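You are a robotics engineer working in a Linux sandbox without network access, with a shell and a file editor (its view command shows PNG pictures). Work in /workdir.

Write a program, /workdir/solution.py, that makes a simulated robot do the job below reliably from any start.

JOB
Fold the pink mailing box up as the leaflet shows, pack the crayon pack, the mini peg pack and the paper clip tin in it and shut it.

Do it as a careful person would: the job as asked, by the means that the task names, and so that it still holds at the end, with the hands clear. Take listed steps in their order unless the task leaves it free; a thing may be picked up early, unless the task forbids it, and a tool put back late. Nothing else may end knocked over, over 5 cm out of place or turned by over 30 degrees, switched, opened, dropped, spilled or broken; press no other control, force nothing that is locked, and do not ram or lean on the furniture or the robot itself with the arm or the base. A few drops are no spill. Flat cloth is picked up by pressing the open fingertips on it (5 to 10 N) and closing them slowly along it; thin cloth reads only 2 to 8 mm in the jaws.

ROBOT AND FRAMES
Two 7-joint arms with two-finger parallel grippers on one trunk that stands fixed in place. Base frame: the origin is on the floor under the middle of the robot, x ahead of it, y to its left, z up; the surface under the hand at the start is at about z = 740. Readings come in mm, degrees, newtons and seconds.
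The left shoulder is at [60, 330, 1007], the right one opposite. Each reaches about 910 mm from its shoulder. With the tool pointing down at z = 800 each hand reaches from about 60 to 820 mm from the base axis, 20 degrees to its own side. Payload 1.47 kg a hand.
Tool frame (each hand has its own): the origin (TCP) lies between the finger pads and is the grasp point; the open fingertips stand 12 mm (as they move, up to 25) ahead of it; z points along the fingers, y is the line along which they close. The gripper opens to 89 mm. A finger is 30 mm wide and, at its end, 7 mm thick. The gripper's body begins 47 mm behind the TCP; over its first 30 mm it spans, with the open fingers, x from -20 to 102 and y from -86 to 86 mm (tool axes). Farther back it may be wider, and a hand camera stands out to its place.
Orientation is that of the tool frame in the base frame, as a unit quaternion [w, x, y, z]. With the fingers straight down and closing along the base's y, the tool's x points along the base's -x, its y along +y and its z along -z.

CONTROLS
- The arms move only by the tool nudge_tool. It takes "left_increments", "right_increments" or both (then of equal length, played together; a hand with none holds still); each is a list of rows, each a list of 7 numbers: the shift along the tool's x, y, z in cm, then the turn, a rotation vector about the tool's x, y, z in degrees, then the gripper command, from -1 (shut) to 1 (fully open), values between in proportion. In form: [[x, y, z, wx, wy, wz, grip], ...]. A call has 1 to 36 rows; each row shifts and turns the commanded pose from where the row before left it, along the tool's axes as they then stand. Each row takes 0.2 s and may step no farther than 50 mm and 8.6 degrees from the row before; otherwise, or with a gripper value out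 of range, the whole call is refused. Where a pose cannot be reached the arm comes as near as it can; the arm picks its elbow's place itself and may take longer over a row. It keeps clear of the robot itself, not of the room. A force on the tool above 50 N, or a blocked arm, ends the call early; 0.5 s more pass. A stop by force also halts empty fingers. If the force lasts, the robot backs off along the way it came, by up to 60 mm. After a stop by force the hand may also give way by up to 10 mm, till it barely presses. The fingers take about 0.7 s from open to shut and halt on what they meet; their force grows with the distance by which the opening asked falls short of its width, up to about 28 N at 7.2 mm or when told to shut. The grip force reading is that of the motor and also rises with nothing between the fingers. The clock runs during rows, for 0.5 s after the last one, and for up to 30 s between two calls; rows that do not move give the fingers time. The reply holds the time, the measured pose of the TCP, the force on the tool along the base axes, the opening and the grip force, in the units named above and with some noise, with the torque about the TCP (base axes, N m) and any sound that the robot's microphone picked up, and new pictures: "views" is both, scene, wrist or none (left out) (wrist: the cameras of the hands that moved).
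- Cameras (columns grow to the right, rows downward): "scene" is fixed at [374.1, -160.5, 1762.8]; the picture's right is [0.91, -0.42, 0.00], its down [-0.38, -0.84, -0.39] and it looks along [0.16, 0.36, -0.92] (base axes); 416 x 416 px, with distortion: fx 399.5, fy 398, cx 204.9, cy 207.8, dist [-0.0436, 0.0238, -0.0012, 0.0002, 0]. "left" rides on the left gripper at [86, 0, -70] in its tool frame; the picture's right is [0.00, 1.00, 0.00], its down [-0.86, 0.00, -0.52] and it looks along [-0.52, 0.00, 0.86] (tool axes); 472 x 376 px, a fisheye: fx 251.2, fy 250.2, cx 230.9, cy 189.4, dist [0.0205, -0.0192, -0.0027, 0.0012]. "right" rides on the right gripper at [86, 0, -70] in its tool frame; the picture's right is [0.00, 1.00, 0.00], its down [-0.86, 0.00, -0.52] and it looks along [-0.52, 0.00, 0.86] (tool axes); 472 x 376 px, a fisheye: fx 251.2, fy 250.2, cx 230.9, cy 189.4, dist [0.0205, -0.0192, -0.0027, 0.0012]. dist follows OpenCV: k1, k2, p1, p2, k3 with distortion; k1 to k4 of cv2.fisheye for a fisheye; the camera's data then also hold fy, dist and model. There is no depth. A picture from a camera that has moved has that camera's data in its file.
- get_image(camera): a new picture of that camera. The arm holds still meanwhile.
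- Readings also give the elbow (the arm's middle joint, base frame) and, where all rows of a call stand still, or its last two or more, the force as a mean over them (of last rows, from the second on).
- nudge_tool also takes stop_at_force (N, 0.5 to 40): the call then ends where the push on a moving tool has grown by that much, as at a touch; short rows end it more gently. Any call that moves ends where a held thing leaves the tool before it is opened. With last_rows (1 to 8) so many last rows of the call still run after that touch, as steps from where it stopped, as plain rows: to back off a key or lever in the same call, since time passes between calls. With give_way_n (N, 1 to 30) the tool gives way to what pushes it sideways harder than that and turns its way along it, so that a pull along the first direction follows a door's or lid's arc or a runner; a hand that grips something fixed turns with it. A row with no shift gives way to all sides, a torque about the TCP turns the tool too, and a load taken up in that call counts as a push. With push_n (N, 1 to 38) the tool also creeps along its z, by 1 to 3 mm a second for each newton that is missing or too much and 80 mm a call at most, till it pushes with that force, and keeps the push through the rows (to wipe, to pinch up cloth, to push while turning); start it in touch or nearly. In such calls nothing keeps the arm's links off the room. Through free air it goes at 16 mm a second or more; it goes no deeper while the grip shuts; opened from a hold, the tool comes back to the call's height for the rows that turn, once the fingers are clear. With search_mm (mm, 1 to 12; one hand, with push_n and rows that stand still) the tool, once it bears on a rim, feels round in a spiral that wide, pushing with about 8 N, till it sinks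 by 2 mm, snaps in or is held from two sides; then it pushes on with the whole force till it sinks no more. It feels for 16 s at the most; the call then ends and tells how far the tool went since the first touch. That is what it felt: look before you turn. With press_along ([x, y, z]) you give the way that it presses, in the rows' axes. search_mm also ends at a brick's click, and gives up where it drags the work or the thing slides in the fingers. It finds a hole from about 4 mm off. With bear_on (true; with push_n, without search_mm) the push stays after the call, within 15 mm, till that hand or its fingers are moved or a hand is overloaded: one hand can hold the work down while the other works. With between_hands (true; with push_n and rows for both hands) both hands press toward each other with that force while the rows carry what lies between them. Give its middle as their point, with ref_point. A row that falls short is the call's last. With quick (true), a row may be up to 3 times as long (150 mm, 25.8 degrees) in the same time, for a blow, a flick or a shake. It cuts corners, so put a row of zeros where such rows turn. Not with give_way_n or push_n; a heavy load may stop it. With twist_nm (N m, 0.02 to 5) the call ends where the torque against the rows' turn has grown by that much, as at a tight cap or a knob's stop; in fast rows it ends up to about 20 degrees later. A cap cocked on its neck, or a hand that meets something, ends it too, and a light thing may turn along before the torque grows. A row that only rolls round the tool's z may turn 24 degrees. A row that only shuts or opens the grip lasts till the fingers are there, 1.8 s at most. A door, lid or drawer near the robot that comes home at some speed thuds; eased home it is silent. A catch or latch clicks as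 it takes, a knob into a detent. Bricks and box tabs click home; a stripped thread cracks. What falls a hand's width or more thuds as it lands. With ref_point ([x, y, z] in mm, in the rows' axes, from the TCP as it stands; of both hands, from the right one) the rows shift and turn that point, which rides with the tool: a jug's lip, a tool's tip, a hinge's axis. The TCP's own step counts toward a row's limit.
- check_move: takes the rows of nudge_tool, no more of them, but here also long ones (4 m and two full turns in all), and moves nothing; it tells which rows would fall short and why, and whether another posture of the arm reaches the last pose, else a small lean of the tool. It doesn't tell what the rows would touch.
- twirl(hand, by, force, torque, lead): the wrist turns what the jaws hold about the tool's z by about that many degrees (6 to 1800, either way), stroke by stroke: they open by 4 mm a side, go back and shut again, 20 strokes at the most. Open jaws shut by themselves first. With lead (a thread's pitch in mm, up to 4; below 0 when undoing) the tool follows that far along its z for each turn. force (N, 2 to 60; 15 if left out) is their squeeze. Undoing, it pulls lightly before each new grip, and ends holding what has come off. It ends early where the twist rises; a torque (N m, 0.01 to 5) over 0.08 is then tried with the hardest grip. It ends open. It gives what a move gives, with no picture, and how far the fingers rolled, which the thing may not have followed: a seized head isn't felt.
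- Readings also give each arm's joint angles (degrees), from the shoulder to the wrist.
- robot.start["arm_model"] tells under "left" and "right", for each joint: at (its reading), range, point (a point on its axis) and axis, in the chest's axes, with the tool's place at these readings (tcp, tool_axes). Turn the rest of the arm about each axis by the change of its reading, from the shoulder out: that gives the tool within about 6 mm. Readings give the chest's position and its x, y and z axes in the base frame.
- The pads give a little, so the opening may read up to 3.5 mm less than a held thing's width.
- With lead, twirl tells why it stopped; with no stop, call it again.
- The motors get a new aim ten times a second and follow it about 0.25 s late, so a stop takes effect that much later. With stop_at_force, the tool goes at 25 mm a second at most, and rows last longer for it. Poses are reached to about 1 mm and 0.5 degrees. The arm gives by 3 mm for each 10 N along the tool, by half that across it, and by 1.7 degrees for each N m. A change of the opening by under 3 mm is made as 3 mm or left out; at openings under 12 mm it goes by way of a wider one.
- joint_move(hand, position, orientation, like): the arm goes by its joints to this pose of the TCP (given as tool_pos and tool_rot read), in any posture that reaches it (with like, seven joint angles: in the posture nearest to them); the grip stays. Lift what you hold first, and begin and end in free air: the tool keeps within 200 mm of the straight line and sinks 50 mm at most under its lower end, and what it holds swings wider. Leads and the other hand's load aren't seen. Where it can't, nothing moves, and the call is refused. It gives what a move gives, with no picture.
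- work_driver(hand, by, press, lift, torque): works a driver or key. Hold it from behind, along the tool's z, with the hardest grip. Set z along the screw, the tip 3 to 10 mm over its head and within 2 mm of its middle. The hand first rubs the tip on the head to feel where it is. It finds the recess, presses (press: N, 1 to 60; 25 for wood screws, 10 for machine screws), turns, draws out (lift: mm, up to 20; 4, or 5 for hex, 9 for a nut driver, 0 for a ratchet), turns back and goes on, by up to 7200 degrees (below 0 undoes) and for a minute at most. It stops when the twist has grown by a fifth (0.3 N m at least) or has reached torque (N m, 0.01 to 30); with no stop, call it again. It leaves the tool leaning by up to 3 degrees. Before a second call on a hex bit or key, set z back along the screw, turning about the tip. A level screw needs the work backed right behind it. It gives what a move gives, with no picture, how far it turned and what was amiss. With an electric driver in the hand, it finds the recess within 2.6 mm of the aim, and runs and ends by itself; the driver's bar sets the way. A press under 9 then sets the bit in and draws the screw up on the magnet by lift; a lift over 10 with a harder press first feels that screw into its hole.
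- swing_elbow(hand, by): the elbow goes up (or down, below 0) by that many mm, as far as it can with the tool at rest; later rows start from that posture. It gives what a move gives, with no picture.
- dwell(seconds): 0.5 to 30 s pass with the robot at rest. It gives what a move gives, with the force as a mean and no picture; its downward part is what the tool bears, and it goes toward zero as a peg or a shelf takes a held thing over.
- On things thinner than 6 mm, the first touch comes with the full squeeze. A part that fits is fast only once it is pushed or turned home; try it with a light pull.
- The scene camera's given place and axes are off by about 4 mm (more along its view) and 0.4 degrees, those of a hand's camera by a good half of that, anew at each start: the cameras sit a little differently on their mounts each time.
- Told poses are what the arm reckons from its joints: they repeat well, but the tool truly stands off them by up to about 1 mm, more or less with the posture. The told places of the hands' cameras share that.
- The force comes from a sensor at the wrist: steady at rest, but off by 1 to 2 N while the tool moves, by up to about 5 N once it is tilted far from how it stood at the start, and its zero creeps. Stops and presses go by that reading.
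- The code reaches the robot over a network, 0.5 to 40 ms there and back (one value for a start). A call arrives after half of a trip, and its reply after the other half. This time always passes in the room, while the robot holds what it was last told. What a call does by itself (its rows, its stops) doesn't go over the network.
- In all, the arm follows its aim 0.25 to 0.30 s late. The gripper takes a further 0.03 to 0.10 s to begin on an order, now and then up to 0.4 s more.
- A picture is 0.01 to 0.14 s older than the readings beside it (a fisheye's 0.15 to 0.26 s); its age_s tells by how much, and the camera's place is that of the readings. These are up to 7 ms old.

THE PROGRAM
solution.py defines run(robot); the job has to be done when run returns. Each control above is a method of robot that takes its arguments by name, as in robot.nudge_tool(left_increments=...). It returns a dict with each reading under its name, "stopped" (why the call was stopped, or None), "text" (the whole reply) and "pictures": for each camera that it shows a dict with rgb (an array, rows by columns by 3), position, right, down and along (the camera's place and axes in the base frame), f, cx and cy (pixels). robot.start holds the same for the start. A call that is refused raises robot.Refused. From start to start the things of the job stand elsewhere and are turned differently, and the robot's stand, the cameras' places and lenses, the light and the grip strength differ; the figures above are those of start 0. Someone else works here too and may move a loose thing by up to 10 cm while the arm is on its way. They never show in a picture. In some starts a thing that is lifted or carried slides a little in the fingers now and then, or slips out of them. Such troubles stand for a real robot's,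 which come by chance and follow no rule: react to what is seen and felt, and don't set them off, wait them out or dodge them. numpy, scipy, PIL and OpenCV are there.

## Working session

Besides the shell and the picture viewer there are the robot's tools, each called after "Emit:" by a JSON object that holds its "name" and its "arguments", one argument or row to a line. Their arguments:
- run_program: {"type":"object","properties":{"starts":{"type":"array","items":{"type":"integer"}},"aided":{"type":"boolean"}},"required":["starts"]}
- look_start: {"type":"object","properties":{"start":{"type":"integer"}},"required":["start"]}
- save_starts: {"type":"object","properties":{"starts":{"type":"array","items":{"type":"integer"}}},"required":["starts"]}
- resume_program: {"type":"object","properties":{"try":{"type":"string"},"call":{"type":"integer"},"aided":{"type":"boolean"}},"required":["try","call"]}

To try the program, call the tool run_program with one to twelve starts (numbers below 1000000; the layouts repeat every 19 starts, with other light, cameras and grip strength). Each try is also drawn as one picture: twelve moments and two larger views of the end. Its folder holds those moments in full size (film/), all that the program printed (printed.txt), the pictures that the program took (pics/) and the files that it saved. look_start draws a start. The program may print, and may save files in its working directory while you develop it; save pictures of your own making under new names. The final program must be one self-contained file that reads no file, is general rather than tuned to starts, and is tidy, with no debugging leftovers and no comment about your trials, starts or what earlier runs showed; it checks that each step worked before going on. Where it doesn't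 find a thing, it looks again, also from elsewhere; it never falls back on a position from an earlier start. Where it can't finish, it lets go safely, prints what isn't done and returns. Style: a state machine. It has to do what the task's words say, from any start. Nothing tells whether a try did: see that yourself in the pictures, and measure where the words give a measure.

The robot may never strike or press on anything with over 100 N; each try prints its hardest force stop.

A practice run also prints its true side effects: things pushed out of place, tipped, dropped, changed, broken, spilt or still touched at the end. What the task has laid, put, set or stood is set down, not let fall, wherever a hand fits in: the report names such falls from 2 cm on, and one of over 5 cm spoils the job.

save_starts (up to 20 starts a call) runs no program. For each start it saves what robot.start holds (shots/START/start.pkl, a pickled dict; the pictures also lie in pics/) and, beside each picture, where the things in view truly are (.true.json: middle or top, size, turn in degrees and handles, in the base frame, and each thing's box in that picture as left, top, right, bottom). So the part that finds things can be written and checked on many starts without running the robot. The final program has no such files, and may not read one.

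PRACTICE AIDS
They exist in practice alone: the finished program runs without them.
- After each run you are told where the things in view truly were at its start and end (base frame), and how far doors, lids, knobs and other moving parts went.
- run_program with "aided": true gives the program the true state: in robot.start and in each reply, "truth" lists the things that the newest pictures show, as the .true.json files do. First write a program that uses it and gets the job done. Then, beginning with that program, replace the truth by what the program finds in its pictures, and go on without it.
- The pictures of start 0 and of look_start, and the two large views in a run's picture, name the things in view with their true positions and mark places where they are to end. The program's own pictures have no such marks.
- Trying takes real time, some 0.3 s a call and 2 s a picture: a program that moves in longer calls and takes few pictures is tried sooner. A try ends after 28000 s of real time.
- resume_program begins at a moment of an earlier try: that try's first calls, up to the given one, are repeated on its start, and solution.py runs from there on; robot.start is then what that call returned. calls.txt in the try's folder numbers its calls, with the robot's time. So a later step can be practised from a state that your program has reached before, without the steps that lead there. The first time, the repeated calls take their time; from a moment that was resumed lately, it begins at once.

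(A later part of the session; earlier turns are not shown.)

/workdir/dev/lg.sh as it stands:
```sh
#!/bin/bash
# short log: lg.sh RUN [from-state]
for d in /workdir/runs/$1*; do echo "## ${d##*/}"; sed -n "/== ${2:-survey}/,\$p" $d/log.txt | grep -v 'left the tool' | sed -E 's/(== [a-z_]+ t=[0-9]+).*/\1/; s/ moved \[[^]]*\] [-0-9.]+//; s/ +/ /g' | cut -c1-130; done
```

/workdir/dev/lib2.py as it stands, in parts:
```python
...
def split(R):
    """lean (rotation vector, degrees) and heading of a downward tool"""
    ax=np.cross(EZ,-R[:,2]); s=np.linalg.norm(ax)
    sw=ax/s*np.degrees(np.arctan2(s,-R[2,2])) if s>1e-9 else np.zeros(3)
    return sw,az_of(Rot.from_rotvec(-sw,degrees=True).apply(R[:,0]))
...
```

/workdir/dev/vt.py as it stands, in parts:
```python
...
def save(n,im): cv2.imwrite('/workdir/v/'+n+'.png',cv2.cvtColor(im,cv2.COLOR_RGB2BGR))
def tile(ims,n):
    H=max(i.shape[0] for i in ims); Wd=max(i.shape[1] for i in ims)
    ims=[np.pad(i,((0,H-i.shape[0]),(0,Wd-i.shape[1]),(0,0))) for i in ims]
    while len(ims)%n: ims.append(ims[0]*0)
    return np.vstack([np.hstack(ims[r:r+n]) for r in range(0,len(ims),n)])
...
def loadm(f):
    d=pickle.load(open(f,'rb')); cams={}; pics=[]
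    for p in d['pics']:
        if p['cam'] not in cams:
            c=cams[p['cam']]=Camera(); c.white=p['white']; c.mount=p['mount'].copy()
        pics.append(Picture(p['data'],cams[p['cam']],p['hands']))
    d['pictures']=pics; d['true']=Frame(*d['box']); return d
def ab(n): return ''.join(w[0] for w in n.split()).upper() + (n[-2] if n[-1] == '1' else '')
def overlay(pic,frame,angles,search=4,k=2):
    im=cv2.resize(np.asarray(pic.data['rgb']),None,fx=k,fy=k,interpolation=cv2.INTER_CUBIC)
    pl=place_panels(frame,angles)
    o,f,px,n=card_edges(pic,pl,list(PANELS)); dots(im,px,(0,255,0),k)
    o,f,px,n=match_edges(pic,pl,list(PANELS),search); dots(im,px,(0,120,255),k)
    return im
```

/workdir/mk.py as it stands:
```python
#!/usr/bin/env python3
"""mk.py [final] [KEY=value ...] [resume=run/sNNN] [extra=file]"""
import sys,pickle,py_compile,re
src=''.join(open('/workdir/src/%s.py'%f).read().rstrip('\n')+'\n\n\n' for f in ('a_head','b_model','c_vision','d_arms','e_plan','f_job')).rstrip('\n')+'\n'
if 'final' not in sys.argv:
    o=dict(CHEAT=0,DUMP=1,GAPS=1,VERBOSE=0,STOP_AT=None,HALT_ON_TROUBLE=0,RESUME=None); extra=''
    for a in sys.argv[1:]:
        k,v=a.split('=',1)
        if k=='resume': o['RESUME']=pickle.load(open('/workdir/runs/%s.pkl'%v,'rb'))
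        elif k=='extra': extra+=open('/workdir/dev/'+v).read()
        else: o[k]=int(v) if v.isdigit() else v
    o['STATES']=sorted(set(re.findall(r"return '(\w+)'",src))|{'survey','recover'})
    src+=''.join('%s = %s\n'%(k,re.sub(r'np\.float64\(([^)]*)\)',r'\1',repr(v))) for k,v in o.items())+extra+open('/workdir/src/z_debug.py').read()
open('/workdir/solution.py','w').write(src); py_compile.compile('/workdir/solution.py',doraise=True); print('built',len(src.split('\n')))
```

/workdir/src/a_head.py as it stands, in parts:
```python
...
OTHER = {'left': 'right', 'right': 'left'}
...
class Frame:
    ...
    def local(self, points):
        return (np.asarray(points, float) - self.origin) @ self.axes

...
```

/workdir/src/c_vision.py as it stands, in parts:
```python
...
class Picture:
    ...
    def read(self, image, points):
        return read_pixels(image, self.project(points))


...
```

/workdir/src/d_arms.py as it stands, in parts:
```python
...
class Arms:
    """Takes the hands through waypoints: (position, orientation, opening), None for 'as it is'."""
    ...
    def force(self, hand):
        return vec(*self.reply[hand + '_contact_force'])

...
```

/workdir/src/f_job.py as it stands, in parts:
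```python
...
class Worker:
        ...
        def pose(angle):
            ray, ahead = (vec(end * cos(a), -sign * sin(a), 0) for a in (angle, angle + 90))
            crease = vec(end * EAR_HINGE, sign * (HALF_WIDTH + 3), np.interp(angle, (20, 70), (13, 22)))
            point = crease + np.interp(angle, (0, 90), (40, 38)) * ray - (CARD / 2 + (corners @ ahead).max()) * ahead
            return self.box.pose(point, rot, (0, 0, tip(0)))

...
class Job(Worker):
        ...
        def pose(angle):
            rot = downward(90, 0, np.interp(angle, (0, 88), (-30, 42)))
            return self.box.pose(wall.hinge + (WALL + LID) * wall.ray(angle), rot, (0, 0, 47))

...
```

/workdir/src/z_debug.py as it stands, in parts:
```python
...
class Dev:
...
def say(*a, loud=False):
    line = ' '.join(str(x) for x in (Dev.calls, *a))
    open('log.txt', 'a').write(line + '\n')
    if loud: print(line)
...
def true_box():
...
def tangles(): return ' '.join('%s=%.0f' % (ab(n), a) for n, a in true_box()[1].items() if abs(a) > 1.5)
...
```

Emit:
{"name": "run_program", "arguments": {
  "starts": [7,17,2],
  "aided": true
}}

```text
start 7: the program ran to its end; ended at 760 s after 361 calls; force stops 0; side effects: parcel lid is still touched; picture: runs/053_start7/film.png
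truly, at the start (base frame, mm): pink mailing box middle [611.0, 41.0, 741.0], turned 101.0 degrees; crayon pack middle [851.0, -145.0, 748.0], turned -114.0 degrees; pink mailing box inside top [610.0, 41.0, 743.0], turned 101.0 degrees; mini peg pack middle [691.0, 369.0, 748.0], turned -127.0 degrees; paper clip tin middle [720.0, -217.0, 748.0], turned -105.0 degrees; pink mailing box right back ear middle [499.0, 134.0, 741.0], turned to 0.0 degrees (shut 90.0, open 0.0); pink mailing box right side middle [589.0, 152.0, 741.0], turned to -0.0 degrees (shut 90.0, open 0.0); pink mailing box left lid wing middle [450.0, -94.0, 741.0], turned to 0.0 degrees (shut 90.0, open 0.0); pink mailing box right lid wing middle [411.0, 105.0, 741.0], turned to 0.0 degrees (shut 90.0, open 0.0); pink mailing box left back ear middle [542.0, -87.0, 741.0], turned to 0.0 degrees (shut 90.0, open 0.0); pink mailing box lid middle [433.0, 6.0, 741.0], turned to -0.0 degrees (shut 90.0, open 0.0); pink mailing box lid flap middle [352.0, -10.0, 741.0], turned to 0.0 degrees (shut 90.0, open 0.0); pink mailing box right front ear middle [680.0, 170.0, 741.0], turned to -0.0 degrees (shut 90.0, open 0.0); pink mailing box back wall middle [520.0, 23.0, 741.0], turned to -0.0 degrees (shut 90.0, open 0.0); pink mailing box left side middle [633.0, -70.0, 741.0], turned to -0.0 degrees (shut 90.0, open 0.0); pink mailing box front wall middle [703.0, 59.0, 741.0], turned to -0.0 degrees (shut 90.0, open 0.0)
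truly, at the end (base frame, mm): pink mailing box middle [502.0, -121.0, 741.0], turned -3.0 degrees; crayon pack middle [505.0, -119.0, 751.0], turned 88.0 degrees; pink mailing box inside top [502.0, -119.0, 743.0], turned -3.0 degrees; mini peg pack middle [552.0, -126.0, 751.0], turned -92.0 degrees; paper clip tin middle [453.0, -116.0, 751.0], turned -107.0 degrees; pink mailing box lid middle [506.0, -34.0, 852.0], turned to 22.5 degrees (shut 90.0, open 0.0); pink mailing box back wall middle [505.0, -44.0, 766.0], turned to 67.5 degrees (shut 90.0, open 0.0); pink mailing box wall top middle [498.0, -184.0, 795.0], turned to 78.6 degrees (shut 90.0, open 0.0); pink mailing box right back ear middle [563.0, -65.0, 769.0], turned to 97.3 degrees (shut 90.0, open 0.0); pink mailing box left back ear middle [447.0, -60.0, 768.0], turned to 99.7 degrees (shut 90.0, open 0.0); pink mailing box right lid wing middle [587.0, -58.0, 855.0], turned to 89.3 degrees (shut 90.0, open 0.0); pink mailing box left lid wing middle [422.0, -49.0, 855.0], turned to 85.5 degrees (shut 90.0, open 0.0); pink mailing box inner wall middle [499.0, -181.0, 770.0], turned to 100.5 degrees (shut 90.0, open 0.0); pink mailing box front wall middle [498.0, -188.0, 768.0], turned to 89.6 degrees (shut 90.0, open 0.0); pink mailing box lid flap middle [505.0, -49.0, 929.0], turned to 43.7 degrees (shut 90.0, open 0.0); pink mailing box right front ear middle [556.0, -187.0, 769.0], turned to 89.6 degrees (shut 90.0, open 0.0)
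truly, parts that move: pink mailing box right back ear turns from 90 (shut) to 0 (open) degrees: 0 at the start, -1.2 to 164.5 on the way, 97.3 at the end; pink mailing box right side turns from 90 (shut) to 0 (open) degrees: -0 at the start, -0 to 134.9 on the way, 88.7 at the end; pink mailing box left lid wing turns from 90 (shut) to 0 (open) degrees: 0 at the start, 0 to 147.4 on the way, 85.5 at the end; pink mailing box right lid wing turns from 90 (shut) to 0 (open) degrees: 0 at the start, 0 to 152.4 on the way, 89.3 at the end; pink mailing box left back ear turns from 90 (shut) to 0 (open) degrees: 0 at the start, -2.7 to 168 on the way, 99.7 at the end; pink mailing box lid turns from 90 (shut) to 0 (open) degrees: -0 at the start, -0.3 to 39 on the way, 22.5 at the end; pink mailing box lid flap turns from 90 (shut) to 0 (open) degrees: 0 at the start, 0 to 87.2 on the way, 43.7 at the end; pink mailing box right front ear turns from 90 (shut) to 0 (open) degrees: -0 at the start, -1.3 to 149.2 on the way, 89.6 at the end
361 END tuck_flap t=760 S+=89 S-=91 FE+=90 FE-=90 BE+=97 BE-=100 W+=89 W-=86 F=44 L=22 BW=68 FW=90 WT=79 IW=100

start 17: the program ran to its end; ended at 363 s after 164 calls; force stops 0; side effects: parcel is still touched; parcel right back ear is still touched; parcel left back ear is still touched; picture: runs/053_start17/film.png
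truly, at the start (base frame, mm): pink mailing box middle [595.0, 8.0, 741.0], turned 4.0 degrees; crayon pack middle [551.0, -288.0, 748.0], turned -48.0 degrees; pink mailing box inside top [595.0, 10.0, 743.0], turned 4.0 degrees; mini peg pack middle [603.0, 374.0, 748.0], turned -173.0 degrees; paper clip tin middle [866.0, -221.0, 748.0], turned 48.0 degrees; pink mailing box left lid wing middle [481.0, 185.0, 741.0], turned to 0.0 degrees (shut 90.0, open 0.0); pink mailing box left back ear middle [476.0, 93.0, 741.0], turned to 0.0 degrees (shut 90.0, open 0.0); pink mailing box lid middle [582.0, 189.0, 741.0], turned to -0.0 degrees (shut 90.0, open 0.0); pink mailing box lid flap middle [577.0, 272.0, 741.0], turned to 0.0 degrees (shut 90.0, open 0.0); pink mailing box back wall middle [589.0, 101.0, 741.0], turned to -0.0 degrees (shut 90.0, open 0.0); pink mailing box left side middle [482.0, 0.0, 741.0], turned to -0.0 degrees (shut 90.0, open 0.0); pink mailing box left front ear middle [489.0, -92.0, 741.0], turned to -0.0 degrees (shut 90.0, open 0.0); pink mailing box right lid wing middle [684.0, 199.0, 741.0], turned to 0.0 degrees (shut 90.0, open 0.0); pink mailing box inner wall middle [606.0, -144.0, 741.0], turned to -0.0 degrees (shut 90.0, open 0.0); pink mailing box right back ear middle [701.0, 108.0, 741.0], turned to 0.0 degrees (shut 90.0, open 0.0); pink mailing box wall top middle [604.0, -115.0, 741.0], turned to -0.0 degrees (shut 90.0, open 0.0)
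truly, at the end (base frame, mm): pink mailing box middle [466.0, -42.0, 741.0], turned -1.0 degrees; crayon pack middle [551.0, -311.0, 748.0], turned -48.0 degrees; pink mailing box inside top [466.0, -41.0, 743.0], turned -1.0 degrees; mini peg pack middle [603.0, 374.0, 748.0], turned -173.0 degrees; paper clip tin middle [866.0, -221.0, 748.0], turned 48.0 degrees; pink mailing box back wall middle [468.0, 51.0, 741.0], turned to 0.2 degrees (shut 90.0, open 0.0); pink mailing box right back ear middle [536.0, 17.0, 777.0], turned to 93.7 degrees (shut 90.0, open 0.0); pink mailing box right front ear middle [533.0, -109.0, 777.0], turned to 86.4 degrees (shut 90.0, open 0.0); pink mailing box left back ear middle [398.0, 21.0, 777.0], turned to 91.9 degrees (shut 90.0, open 0.0); pink mailing box right side middle [562.0, -45.0, 766.0], turned to 68.3 degrees (shut 90.0, open 0.0); pink mailing box left side middle [369.0, -40.0, 766.0], turned to 67.6 degrees (shut 90.0, open 0.0); pink mailing box left front ear middle [395.0, -106.0, 777.0], turned to 85.6 degrees (shut 90.0, open 0.0); pink mailing box front wall middle [464.0, -136.0, 742.0], turned to 0.1 degrees (shut 90.0, open 0.0); pink mailing box lid middle [470.0, 139.0, 742.0], turned to -0.1 degrees (shut 90.0, open 0.0); pink mailing box wall top middle [463.0, -166.0, 742.0], turned to -0.0 degrees (shut 90.0, open 0.0); pink mailing box inner wall middle [462.0, -195.0, 742.0], turned to -0.0 degrees (shut 90.0, open 0.0)
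truly, parts that move: pink mailing box left lid wing turns from 90 (shut) to 0 (open) degrees: 0 at the start, 0 to 0 on the way, 0 at the end; pink mailing box left back ear turns from 90 (shut) to 0 (open) degrees: 0 at the start, 0 to 154.7 on the way, 91.9 at the end; pink mailing box lid turns from 90 (shut) to 0 (open) degrees: -0 at the start, -0.3 to -0 on the way, -0.1 at the end; pink mailing box lid flap turns from 90 (shut) to 0 (open) degrees: 0 at the start, 0 to 0 on the way, 0 at the end; pink mailing box back wall turns from 90 (shut) to 0 (open) degrees: -0 at the start, -0 to 0.3 on the way, 0.2 at the end; pink mailing box left side turns from 90 (shut) to 0 (open) degrees: -0 at the start, -0 to 128 on the way, 67.6 at the end; pink mailing box left front ear turns from 90 (shut) to 0 (open) degrees: -0 at the start, -0 to 147.7 on the way, 85.6 at the end; pink mailing box right lid wing turns from 90 (shut) to 0 (open) degrees: 0 at the start, 0 to 0 on the way, 0 at the end
164 END raise_front t=363 S+=68 S-=68 FE+=86 FE-=86 BE+=94 BE-=92

start 2: the program ran to its end; ended at 705 s after 342 calls; force stops 0; side effects: none; picture: runs/053_start2/film.png
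truly, at the start (base frame, mm): pink mailing box middle [573.0, 132.0, 741.0], turned 7.0 degrees; crayon pack middle [728.0, -230.0, 748.0], turned -30.0 degrees; pink mailing box inside top [573.0, 134.0, 743.0], turned 7.0 degrees; mini peg pack middle [802.0, 112.0, 748.0], turned 176.0 degrees; paper clip tin middle [769.0, -43.0, 748.0], turned 158.0 degrees; pink mailing box left back ear middle [449.0, 210.0, 741.0], turned to 0.0 degrees (shut 90.0, open 0.0); pink mailing box left side middle [461.0, 118.0, 741.0], turned to -0.0 degrees (shut 90.0, open 0.0); pink mailing box left front ear middle [472.0, 26.0, 741.0], turned to -0.0 degrees (shut 90.0, open 0.0); pink mailing box left lid wing middle [449.0, 303.0, 741.0], turned to 0.0 degrees (shut 90.0, open 0.0); pink mailing box back wall middle [561.0, 225.0, 741.0], turned to -0.0 degrees (shut 90.0, open 0.0); pink mailing box inner wall middle [592.0, -19.0, 741.0], turned to -0.0 degrees (shut 90.0, open 0.0); pink mailing box wall top middle [588.0, 10.0, 741.0], turned to -0.0 degrees (shut 90.0, open 0.0); pink mailing box front wall middle [584.0, 40.0, 741.0], turned to -0.0 degrees (shut 90.0, open 0.0); pink mailing box lid middle [550.0, 312.0, 741.0], turned to -0.0 degrees (shut 90.0, open 0.0); pink mailing box right back ear middle [674.0, 238.0, 741.0], turned to 0.0 degrees (shut 90.0, open 0.0); pink mailing box right side middle [685.0, 146.0, 741.0], turned to -0.0 degrees (shut 90.0, open 0.0)
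truly, at the end (base frame, mm): pink mailing box middle [472.0, -42.0, 741.0], turned -2.0 degrees; crayon pack middle [476.0, -37.0, 751.0], turned -91.0 degrees; pink mailing box inside top [472.0, -40.0, 743.0], turned -2.0 degrees; mini peg pack middle [731.0, 131.0, 748.0], turned 176.0 degrees; paper clip tin middle [769.0, -43.0, 748.0], turned 158.0 degrees; pink mailing box right lid wing middle [558.0, 107.0, 825.0], turned to 91.3 degrees (shut 90.0, open 0.0); pink mailing box lid flap middle [479.0, 173.0, 864.0], turned to 43.7 degrees (shut 90.0, open 0.0); pink mailing box right back ear middle [530.0, 20.0, 768.0], turned to 89.9 degrees (shut 90.0, open 0.0); pink mailing box lid middle [477.0, 119.0, 807.0], turned to 0.2 degrees (shut 90.0, open 0.0); pink mailing box right side middle [558.0, -45.0, 768.0], turned to 90.8 degrees (shut 90.0, open 0.0); pink mailing box back wall middle [474.0, 47.0, 757.0], turned to 34.9 degrees (shut 90.0, open 0.0); box leaflet middle [958.0, 76.0, 873.0], turned -89.0 degrees; pink mailing box wall top middle [469.0, -105.0, 795.0], turned to 78.7 degrees (shut 90.0, open 0.0); pink mailing box front wall middle [469.0, -108.0, 768.0], turned to 89.6 degrees (shut 90.0, open 0.0); pink mailing box left lid wing middle [392.0, 113.0, 825.0], turned to 83.3 degrees (shut 90.0, open 0.0); pink mailing box inner wall middle [470.0, -101.0, 770.0], turned to 100.4 degrees (shut 90.0, open 0.0)
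truly, parts that move: pink mailing box left back ear turns from 90 (shut) to 0 (open) degrees: 0 at the start, 0 to 156 on the way, 90.7 at the end; pink mailing box left side turns from 90 (shut) to 0 (open) degrees: -0 at the start, -0 to 129.6 on the way, 88.7 at the end; pink mailing box left front ear turns from 90 (shut) to 0 (open) degrees: -0 at the start, -0 to 146.8 on the way, 89.6 at the end; pink mailing box left lid wing turns from 90 (shut) to 0 (open) degrees: 0 at the start, 0 to 142.2 on the way, 83.3 at the end; pink mailing box back wall turns from 90 (shut) to 0 (open) degrees: -0 at the start, -1.4 to 35.2 on the way, 34.9 at the end; pink mailing box inner wall turns from 90 (shut) to 0 (open) degrees: -0 at the start, -0 to 140.3 on the way, 100.4 at the end; pink mailing box wall top turns from 90 (shut) to 0 (open) degrees: -0 at the start, -0.8 to 80.4 on the way, 78.7 at the end; pink mailing box front wall turns from 90 (shut) to 0 (open) degrees: -0 at the start, -0.1 to 90.6 on the way, 89.6 at the end
342 END pack t=704 S+=91 S-=89 FE+=90 FE-=90 BE+=90 BE-=91 W+=91 W-=83 F=44 BW=35 FW=90 WT=79 IW=100
```

```bash
cd /workdir; dev/lg.sh 053_start7 | grep -v '^[0-9]* == ' | awk 'NR<12 || /look|TROUBLE|STOP|GAP|heard/ || NR>38'; dev/lg.sh 053_start17 fold_back_ears; dev/lg.sh 053_start2 pack
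```

```text
## 053_start7
12 m01 err [-0.4 3.9 0.4] 
26 m02 err [-0.6 0.6 0.4] 
29 m03 err [-1.9 1. 0.3] 
36 m04 err [-1.7 0.3 0.6] 
56 m05 err [-0.8 0.2 0. ] S- 79/79 
59 m06 err [-0.5 0.8 -0.1] 
73 m07 err [-2.1 0.7 0.1] 
80 m08 err [-0.7 -0.3 0.4] 
95 m09 err [-0.4 -0.1 0.1] S+ 79/79 
104 m10 err [-0.1 -0.1 0.3] 
195 heard: click, click
297 look crayon miss 4 score 0.40 err [ 1. -2.] 0 in box [ 92.5 348.9 8. ] tilt 0
303 look crayon miss 4 score 0.39 err [ 1. -2.] 0 in box [287.5 235.8 8. ] tilt 0
305 look crayon miss 1 score 0.42 err [ 1. -1.] 0 in box [287.5 235.8 8. ] tilt 0
310 look crayon miss 3 score 0.21 err [-0.3 -1.7] 0 in box [-2.7 4.3 78. ] tilt 1
315 look crayon miss 1 score 0.37 err [ 0.7 -0.7] 1 in box [-3.7 3.3 11. ] tilt 0
318 look mini p miss 5 score 0.40 err [0. 1.] 1 in box [-417.2 175.8 8. ] tilt 0
324 look mini p miss 6 score 0.31 err [2.7 4.1] 0 in box [-3.9 50.3 76. ] tilt 0
329 look mini p miss 5 score 0.40 err [-0.3 1.1] -1 in box [ 2.1 50.4 11. ] tilt 0
332 look paper miss 1 score 0.43 err [ 1. -1.5] 0 in box [167.9 219.7 8. ] tilt 0
337 look paper miss 0 score 0.27 err [ 1.7 -0.4] 0 in box [ -3.3 -48.7 76. ] tilt 0
342 look paper miss 1 score 0.43 err [ 0.7 -1.4] 0 in box [ -3.4 -47.7 11. ] tilt 0
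346 m29 err [ 0.5 -0.1 -0. ] F 40/44 
352 m30 err [ 1.4 0.9 -0.1] BE- 104/100 
361 m31 err [-77.4 0.3 1.2] BE- 104/100 L 58/22 BW 90/68 the box is not where it was
361 TROUBLE tuck_flap the box is not where it was
361 END tuck_flap t=760 S+=89 S-=91 FE+=90 FE-=90 BE+=97 BE-=100 W+=89 W-=86 F=44 L=22 BW=68 FW=90 WT=79 IW=100
## 053_start17
131 == fold_back_ears t=295
140 m13 err [-2.1 -0.8 -1.3] 
147 m14 err [-1.9 0.2 -0.5] BE+ 92/92 
154 m15 err [-2.2 -1.3 -1.2] FE- 91/86 BE- 92/90 
154 == raise_front t=347
163 m16 err [-1.8 -0.1 -0.5] 
164 TROUBLE raise_front the right hand does not get there
164 END raise_front t=363 S+=68 S-=68 FE+=86 FE-=86 BE+=94 BE-=92
## 053_start2
287 == pack t=609
289 look crayon miss 5 score 0.44 err [ 0. -1.] 0 in box [175.9 264.9 8. ] tilt 0
294 look crayon miss 4 score 0.24 err [-0.9 -3. ] -2 in box [-4. 3.9 76. ] tilt 0
299 look crayon miss 4 score 0.39 err [-0.9 -1. ] 1 in box [-6. 4.8 11. ] tilt 0
299 == pack t=634
302 look mini p miss 13 score 0.43 err [0. 1.5] 0 in box [-169. 324.1 8. ] tilt 0
304 look mini p miss 1 score 0.42 err [0. 0.5] 0 in box [-169. 324.1 8. ] tilt 0
310 look mini p miss 87 score 0.47 err [-1. 0.] 0 in box [-173.2 306.9 8. ] tilt 0
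312 look mini p miss 1 score 0.42 err [0. 1.] 0 in box [-173.2 306.9 8. ] tilt 0
318 look mini p miss 72 score 0.46 err [-1. 0.] 0 in box [-176.6 291.7 8. ] tilt 0
320 look mini p miss 1 score 0.42 err [0. 1.] 0 in box [-176.6 291.7 8. ] tilt 0
326 look mini p miss 58 score 0.45 err [-1. 1.] 0 in box [-179. 278.6 8. ] tilt 0
328 look mini p miss 1 score 0.41 err [0. 1.] 0 in box [-179. 278.6 8. ] tilt 0
334 look mini p miss 47 score 0.43 err [0. 1.] -2 in box [-182.4 265.4 8. ] tilt 0
336 look mini p miss 2 score 0.42 err [0. 1.] 0 in box [-182.4 265.4 8. ] tilt 0
342 look mini p miss 32 score 0.41 err [0. 0.] 0 in box [-184.9 252.3 8. ] tilt 0
342 TROUBLE pack the mini peg pack cannot be gripped
342 END pack t=704 S+=91 S-=89 FE+=90 FE-=90 BE+=90 BE-=91 W+=91 W-=83 F=44 BW=35 FW=90 WT=79 IW=100
```

```bash
cd /workdir; cat > dev/x4.py <<'EOF'
_mv0 = Arms.move
def _split(s, hand, way, step=48, angle=8.4, **kw):
    if Dev.state in SPLIT and len(way) > 3 and not kw.get('push_n') and step < 48:
        for w in way:
            _mv0(s, hand, [w], step, angle, **kw); b = Dev.job.box; o = OTHER[hand]
            say('      ', hand[0], b.local(s.pose(hand)[0]), 'F', s.force(hand) @ b.axes, o[0], b.local(s.pose(o)[0]), s.force(o) @ b.axes, 'box', b.local(true_box()[0].origin)[:2], tangles().split('BE-')[-1].split('FW')[0])
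        return False
    return _mv0(s, hand, way, step, angle, **kw)
Arms.move = _split
EOF
./mk.py HALT_ON_TROUBLE=1 resume=053_start7/s342 extra=x4.py SPLIT=lower_lid STOP_AT=tuck_flap; sed -n 160,165p runs/053_start17/calls.txt
```

```text
built 1756
160 358.7 s nudge_tool
161 361.1 s nudge_tool
162 361.1 s get_image
163 361.1 s get_image
164 363.3 s nudge_tool
```

Emit:
{"name": "resume_program", "arguments": {
  "try": "053_start7",
  "call": 342,
  "aided": true
}}

```text
start 7: the program ran to its end; ended at 761 s after 29 calls; force stops 0; side effects: parcel roll is still touched; parcel lid is still touched; parcel front is still touched; picture: runs/054_start7/film.png
truly, at the start (base frame, mm): pink mailing box middle [611.0, 41.0, 741.0], turned 101.0 degrees; crayon pack middle [851.0, -145.0, 748.0], turned -114.0 degrees; pink mailing box inside top [610.0, 41.0, 743.0], turned 101.0 degrees; mini peg pack middle [691.0, 369.0, 748.0], turned -127.0 degrees; paper clip tin middle [720.0, -217.0, 748.0], turned -105.0 degrees; pink mailing box right back ear middle [499.0, 134.0, 741.0], turned to 0.0 degrees (shut 90.0, open 0.0); pink mailing box right side middle [589.0, 152.0, 741.0], turned to -0.0 degrees (shut 90.0, open 0.0); pink mailing box left lid wing middle [450.0, -94.0, 741.0], turned to 0.0 degrees (shut 90.0, open 0.0); pink mailing box right lid wing middle [411.0, 105.0, 741.0], turned to 0.0 degrees (shut 90.0, open 0.0); pink mailing box left back ear middle [542.0, -87.0, 741.0], turned to 0.0 degrees (shut 90.0, open 0.0); pink mailing box lid middle [433.0, 6.0, 741.0], turned to -0.0 degrees (shut 90.0, open 0.0); pink mailing box lid flap middle [352.0, -10.0, 741.0], turned to 0.0 degrees (shut 90.0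, open 0.0); pink mailing box right front ear middle [680.0, 170.0, 741.0], turned to -0.0 degrees (shut 90.0, open 0.0); pink mailing box back wall middle [520.0, 23.0, 741.0], turned to -0.0 degrees (shut 90.0, open 0.0); pink mailing box left side middle [633.0, -70.0, 741.0], turned to -0.0 degrees (shut 90.0, open 0.0); pink mailing box front wall middle [703.0, 59.0, 741.0], turned to -0.0 degrees (shut 90.0, open 0.0)
truly, at the end (base frame, mm): pink mailing box middle [506.0, -42.0, 741.0], turned -2.0 degrees; crayon pack middle [509.0, -40.0, 751.0], turned 90.0 degrees; mini peg pack middle [556.0, -46.0, 751.0], turned -91.0 degrees; paper clip tin middle [458.0, -39.0, 751.0], turned -105.0 degrees; pink mailing box wall top middle [504.0, -105.0, 795.0], turned to 78.5 degrees (shut 90.0, open 0.0); pink mailing box lid middle [507.0, -16.0, 842.0], turned to 39.0 degrees (shut 90.0, open 0.0); pink mailing box front wall middle [504.0, -109.0, 768.0], turned to 90.0 degrees (shut 90.0, open 0.0); pink mailing box inner wall middle [504.0, -102.0, 770.0], turned to 100.6 degrees (shut 90.0, open 0.0); pink mailing box back wall middle [508.0, 24.0, 768.0], turned to 90.8 degrees (shut 90.0, open 0.0); pink mailing box right back ear middle [566.0, 14.0, 769.0], turned to 99.8 degrees (shut 90.0, open 0.0); pink mailing box left back ear middle [451.0, 17.0, 768.0], turned to 100.2 degrees (shut 90.0, open 0.0); pink mailing box lid flap middle [505.0, -77.0, 891.0], turned to 43.9 degrees (shut 90.0, open 0.0); pink mailing box right lid wing middle [589.0, -35.0, 832.0], turned to 89.3 degrees (shut 90.0, open 0.0); pink mailing box left lid wing middle [423.0, -30.0, 832.0], turned to 85.4 degrees (shut 90.0, open 0.0); pink mailing box right side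 middle [593.0, -45.0, 768.0], turned to 88.7 degrees (shut 90.0, open 0.0); pink mailing box left side middle [420.0, -40.0, 768.0], turned to 90.7 degrees (shut 90.0, open 0.0)
truly, parts that move: pink mailing box right back ear turns from 90 (shut) to 0 (open) degrees: 0 at the start, -1.2 to 164.5 on the way, 99.8 at the end; pink mailing box right side turns from 90 (shut) to 0 (open) degrees: -0 at the start, -0 to 134.9 on the way, 88.7 at the end; pink mailing box left lid wing turns from 90 (shut) to 0 (open) degrees: 0 at the start, 0 to 147.4 on the way, 85.4 at the end; pink mailing box right lid wing turns from 90 (shut) to 0 (open) degrees: 0 at the start, 0 to 152.4 on the way, 89.3 at the end; pink mailing box left back ear turns from 90 (shut) to 0 (open) degrees: 0 at the start, -2.7 to 168 on the way, 100.2 at the end; pink mailing box lid turns from 90 (shut) to 0 (open) degrees: -0 at the start, -0.3 to 39.3 on the way, 39 at the end; pink mailing box lid flap turns from 90 (shut) to 0 (open) degrees: 0 at the start, 0 to 87.2 on the way, 43.9 at the end; pink mailing box right front ear turns from 90 (shut) to 0 (open) degrees: -0 at the start, -1.3 to 149.2 on the way, 90 at the end
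371 END tuck_flap t=760 S+=89 S-=91 FE+=90 FE-=90 BE+=100 BE-=100 W+=89 W-=86 F=44 L=39 BW=91 FW=90 WT=78 IW=101
```

```bash
cd /workdir; sed 's/  */ /g' runs/054_start7/log.txt | cut -c1-170
```

```text
342 == lower_lid t=725 S+=89 S-=91 FE+=90 FE-=90 BE+=97 BE-=100 W+=89 W-=86 F=44 BW=35 FW=90 WT=79 IW=100
346 m01 err [ 0.4 -0.2 0.1] moved [-1. 0.5] -0.2 BE- 104/100 F 40/44 
352 m02 err [ 1.9 1. -0.1] moved [-0.6 0.3] -0.1 BE- 104/100 
354 l [-239.7 0.5 59. ] F [ 0.3 -0.6 0. ] r [72.3 -0.8 73.9] [ 2.1 -5.1 18.1] box [-1.9 -0.5] =100 W+=89 W-=86 F=44 BW=35 
355 l [-229.2 -0. 83.8] F [-0.1 -1. -0.3] r [72.4 -0.8 73.9] [ 2.4 -5.2 18.2] box [-1.9 -0.5] =100 W+=89 W-=86 F=44 BW=35 
356 l [-214.9 0.3 106.5] F [-0.1 -0.6 -0.2] r [72.4 -0.7 73.9] [ 2.3 -5.1 18. ] box [-1.9 -0.5] =100 W+=89 W-=86 F=44 BW=35 
357 l [-197.4 -0.1 126.4] F [-0.3 -1. -0.3] r [72.4 -0.7 73.9] [ 2.1 -4.5 17.3] box [-1.9 -0.5] =100 W+=89 W-=86 F=44 L=2 BW=35 
358 l [-177.5 0.3 142.6] F [ 0.3 -0.2 -0.5] r [72.4 -0.6 73.9] [ 2. -4.7 17.7] box [-1.9 -0.5] =100 W+=89 W-=86 F=44 L=2 BW=35 
359 l [-157.4 0.5 155.2] F [-0.4 -0.7 -0.5] r [72.5 -0.6 73.9] [ 2. -4.5 17.5] box [-1.9 -0.5] =100 W+=89 W-=86 F=44 L=4 BW=35 
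360 l [-135.3 0.1 163.8] F [ 0. -0.8 -0.6] r [72.4 -0.5 73.9] [ 2.1 -4.5 17.7] box [-1.9 -0.5] =100 W+=89 W-=86 F=44 L=5 BW=35 
361 l [-112.2 0. 169.5] F [-0.5 -1.3 -0.1] r [72.4 -0.5 73.9] [ 2. -4.4 17.4] box [-1.9 -0.5] =100 W+=89 W-=86 F=44 L=6 BW=35 
362 l [-88.2 0.3 171.5] F [-0.3 -0.9 0. ] r [72.4 -0.4 73.9] [ 2. -4. 17.3] box [-1.9 -0.5] =100 W+=89 W-=86 F=44 L=7 BW=35 
363 l [-76. 0.3 163.9] F [-0.6 -1.2 -0.2] r [72.5 -0.4 73.9] [ 2.5 -4.7 18.2] box [-1.9 -0.5] =100 W+=89 W-=86 F=44 L=7 BW=35 
364 l [-65.7 0.3 151.9] F [-1. 0.2 0.8] r [72.5 -0.4 74. ] [ 2.7 -4.6 18. ] box [-1.9 -0.5] =100 W+=89 W-=86 F=44 L=15 BW=35 
365 l [-69.3 0.3 133.9] F [-1.4 -0. 0.6] r [72.6 -0.4 73.9] [ 3.2 -5.2 18.6] box [-1.9 -0.2] =100 W+=89 W-=86 F=44 L=21 BW=91 
366 l [-71.9 -0.2 117.3] F [-1. -1.7 0.9] r [72.5 -0.3 74. ] [ 2.4 -4. 17.6] box [-1.9 -0.2] =100 W+=89 W-=86 F=44 L=28 BW=91 
367 l [-74.5 0.6 98.8] F [-0.6 -0.1 1.8] r [72.5 -0.3 74. ] [ 2.7 -4.2 17.4] box [-1.9 -0.2] =100 W+=89 W-=86 F=44 L=33 BW=91 
368 l [-69.5 0.4 94.2] F [-1.6 -1.1 1.2] r [72.5 -0.2 74. ] [ 2.7 -4.1 17.2] box [-1.9 -0.2] =100 W+=89 W-=86 F=44 L=39 BW=91 
369 l [-66.5 1.4 92.9] F [-4.3 -4.3 10.6] r [72.5 -0.2 74. ] [ 2.5 -3.6 16.7] box [-1.9 -0.2] =100 W+=89 W-=86 F=44 L=39 BW=91 
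370 l [-63. 2.5 85.7] F [-1.8 0. 5.1] r [72.1 -0.1 74. ] [ 2.5 -3.6 17.3] box [-1.9 -0.2] =100 W+=89 W-=86 F=44 L=39 BW=91 
371 l [-60.6 2.2 78.6] F [-1.8 0. 4.7] r [72.2 -0.1 74. ] [ 2.9 -3.9 17.7] box [-1.9 -0.2] =100 W+=89 W-=86 F=44 L=39 BW=91 
371 END tuck_flap t=760 S+=89 S-=91 FE+=90 FE-=90 BE+=100 BE-=100 W+=89 W-=86 F=44 L=39 BW=91 FW=90 WT=78 IW=101
```

```bash
cd /workdir; python3 - <<'EOF'
exec(open('/workdir/dev/vt.py').read())
ims=[]
for f in ('049_start2/m22','053_start7/m21'):
    d=loadm('/workdir/runs/'+f+'.pkl'); print(d['state'],d['changed'],{ab(k):round(v) for k,v in d['angles'].items()})
    ims.append(overlay(d['pictures'][0],d['true'],d['angles'],6)[60:600,130:810])
save('a',tile(ims,2))
EOF
grep -h "W[+-] " runs/053_start{7,2}/log.txt | grep -v "==" | cut -c1-110 | head -8
```

```text
fold_wings {'wing-1'} {'S+': 91, 'S-': 90, 'FE+': 90, 'FE-': 90, 'BE+': 80, 'BE-': 78, 'W+': 91, 'W-': 85, 'F': 0, 'L': 0, 'BW': 0, 'FW': 90, 'WT': 79, 'IW': 100}
fold_wings {'wing+1'} {'S+': 89, 'S-': 91, 'FE+': 90, 'FE-': 90, 'BE+': 89, 'BE-': 91, 'W+': 89, 'W-': 0, 'F': 0, 'L': 0, 'BW': 0, 'FW': 90, 'WT': 79, 'IW': 100}
225  m21 err [-1.2 -1.9 -0.5] moved [-0.3  3.5] 0.7 W+ 92/89 
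240  m22 err [-1.1 -0.3 -0.1] moved [0.2 4.5] -0.6 W- 87/86 
225  m21 err [-1.1 -1.7  0.8] moved [-3.3  3.2] -0.1 W+ 88/91 
240  m22 err [-1.5 -3.1 -0.4] moved [-0.3  4.1] -1.9 W- 88/83 
273  m27 err [ 0.4  0.2 -0.4] moved [-0.4  2. ] 0.8 W+ 95/91 
```

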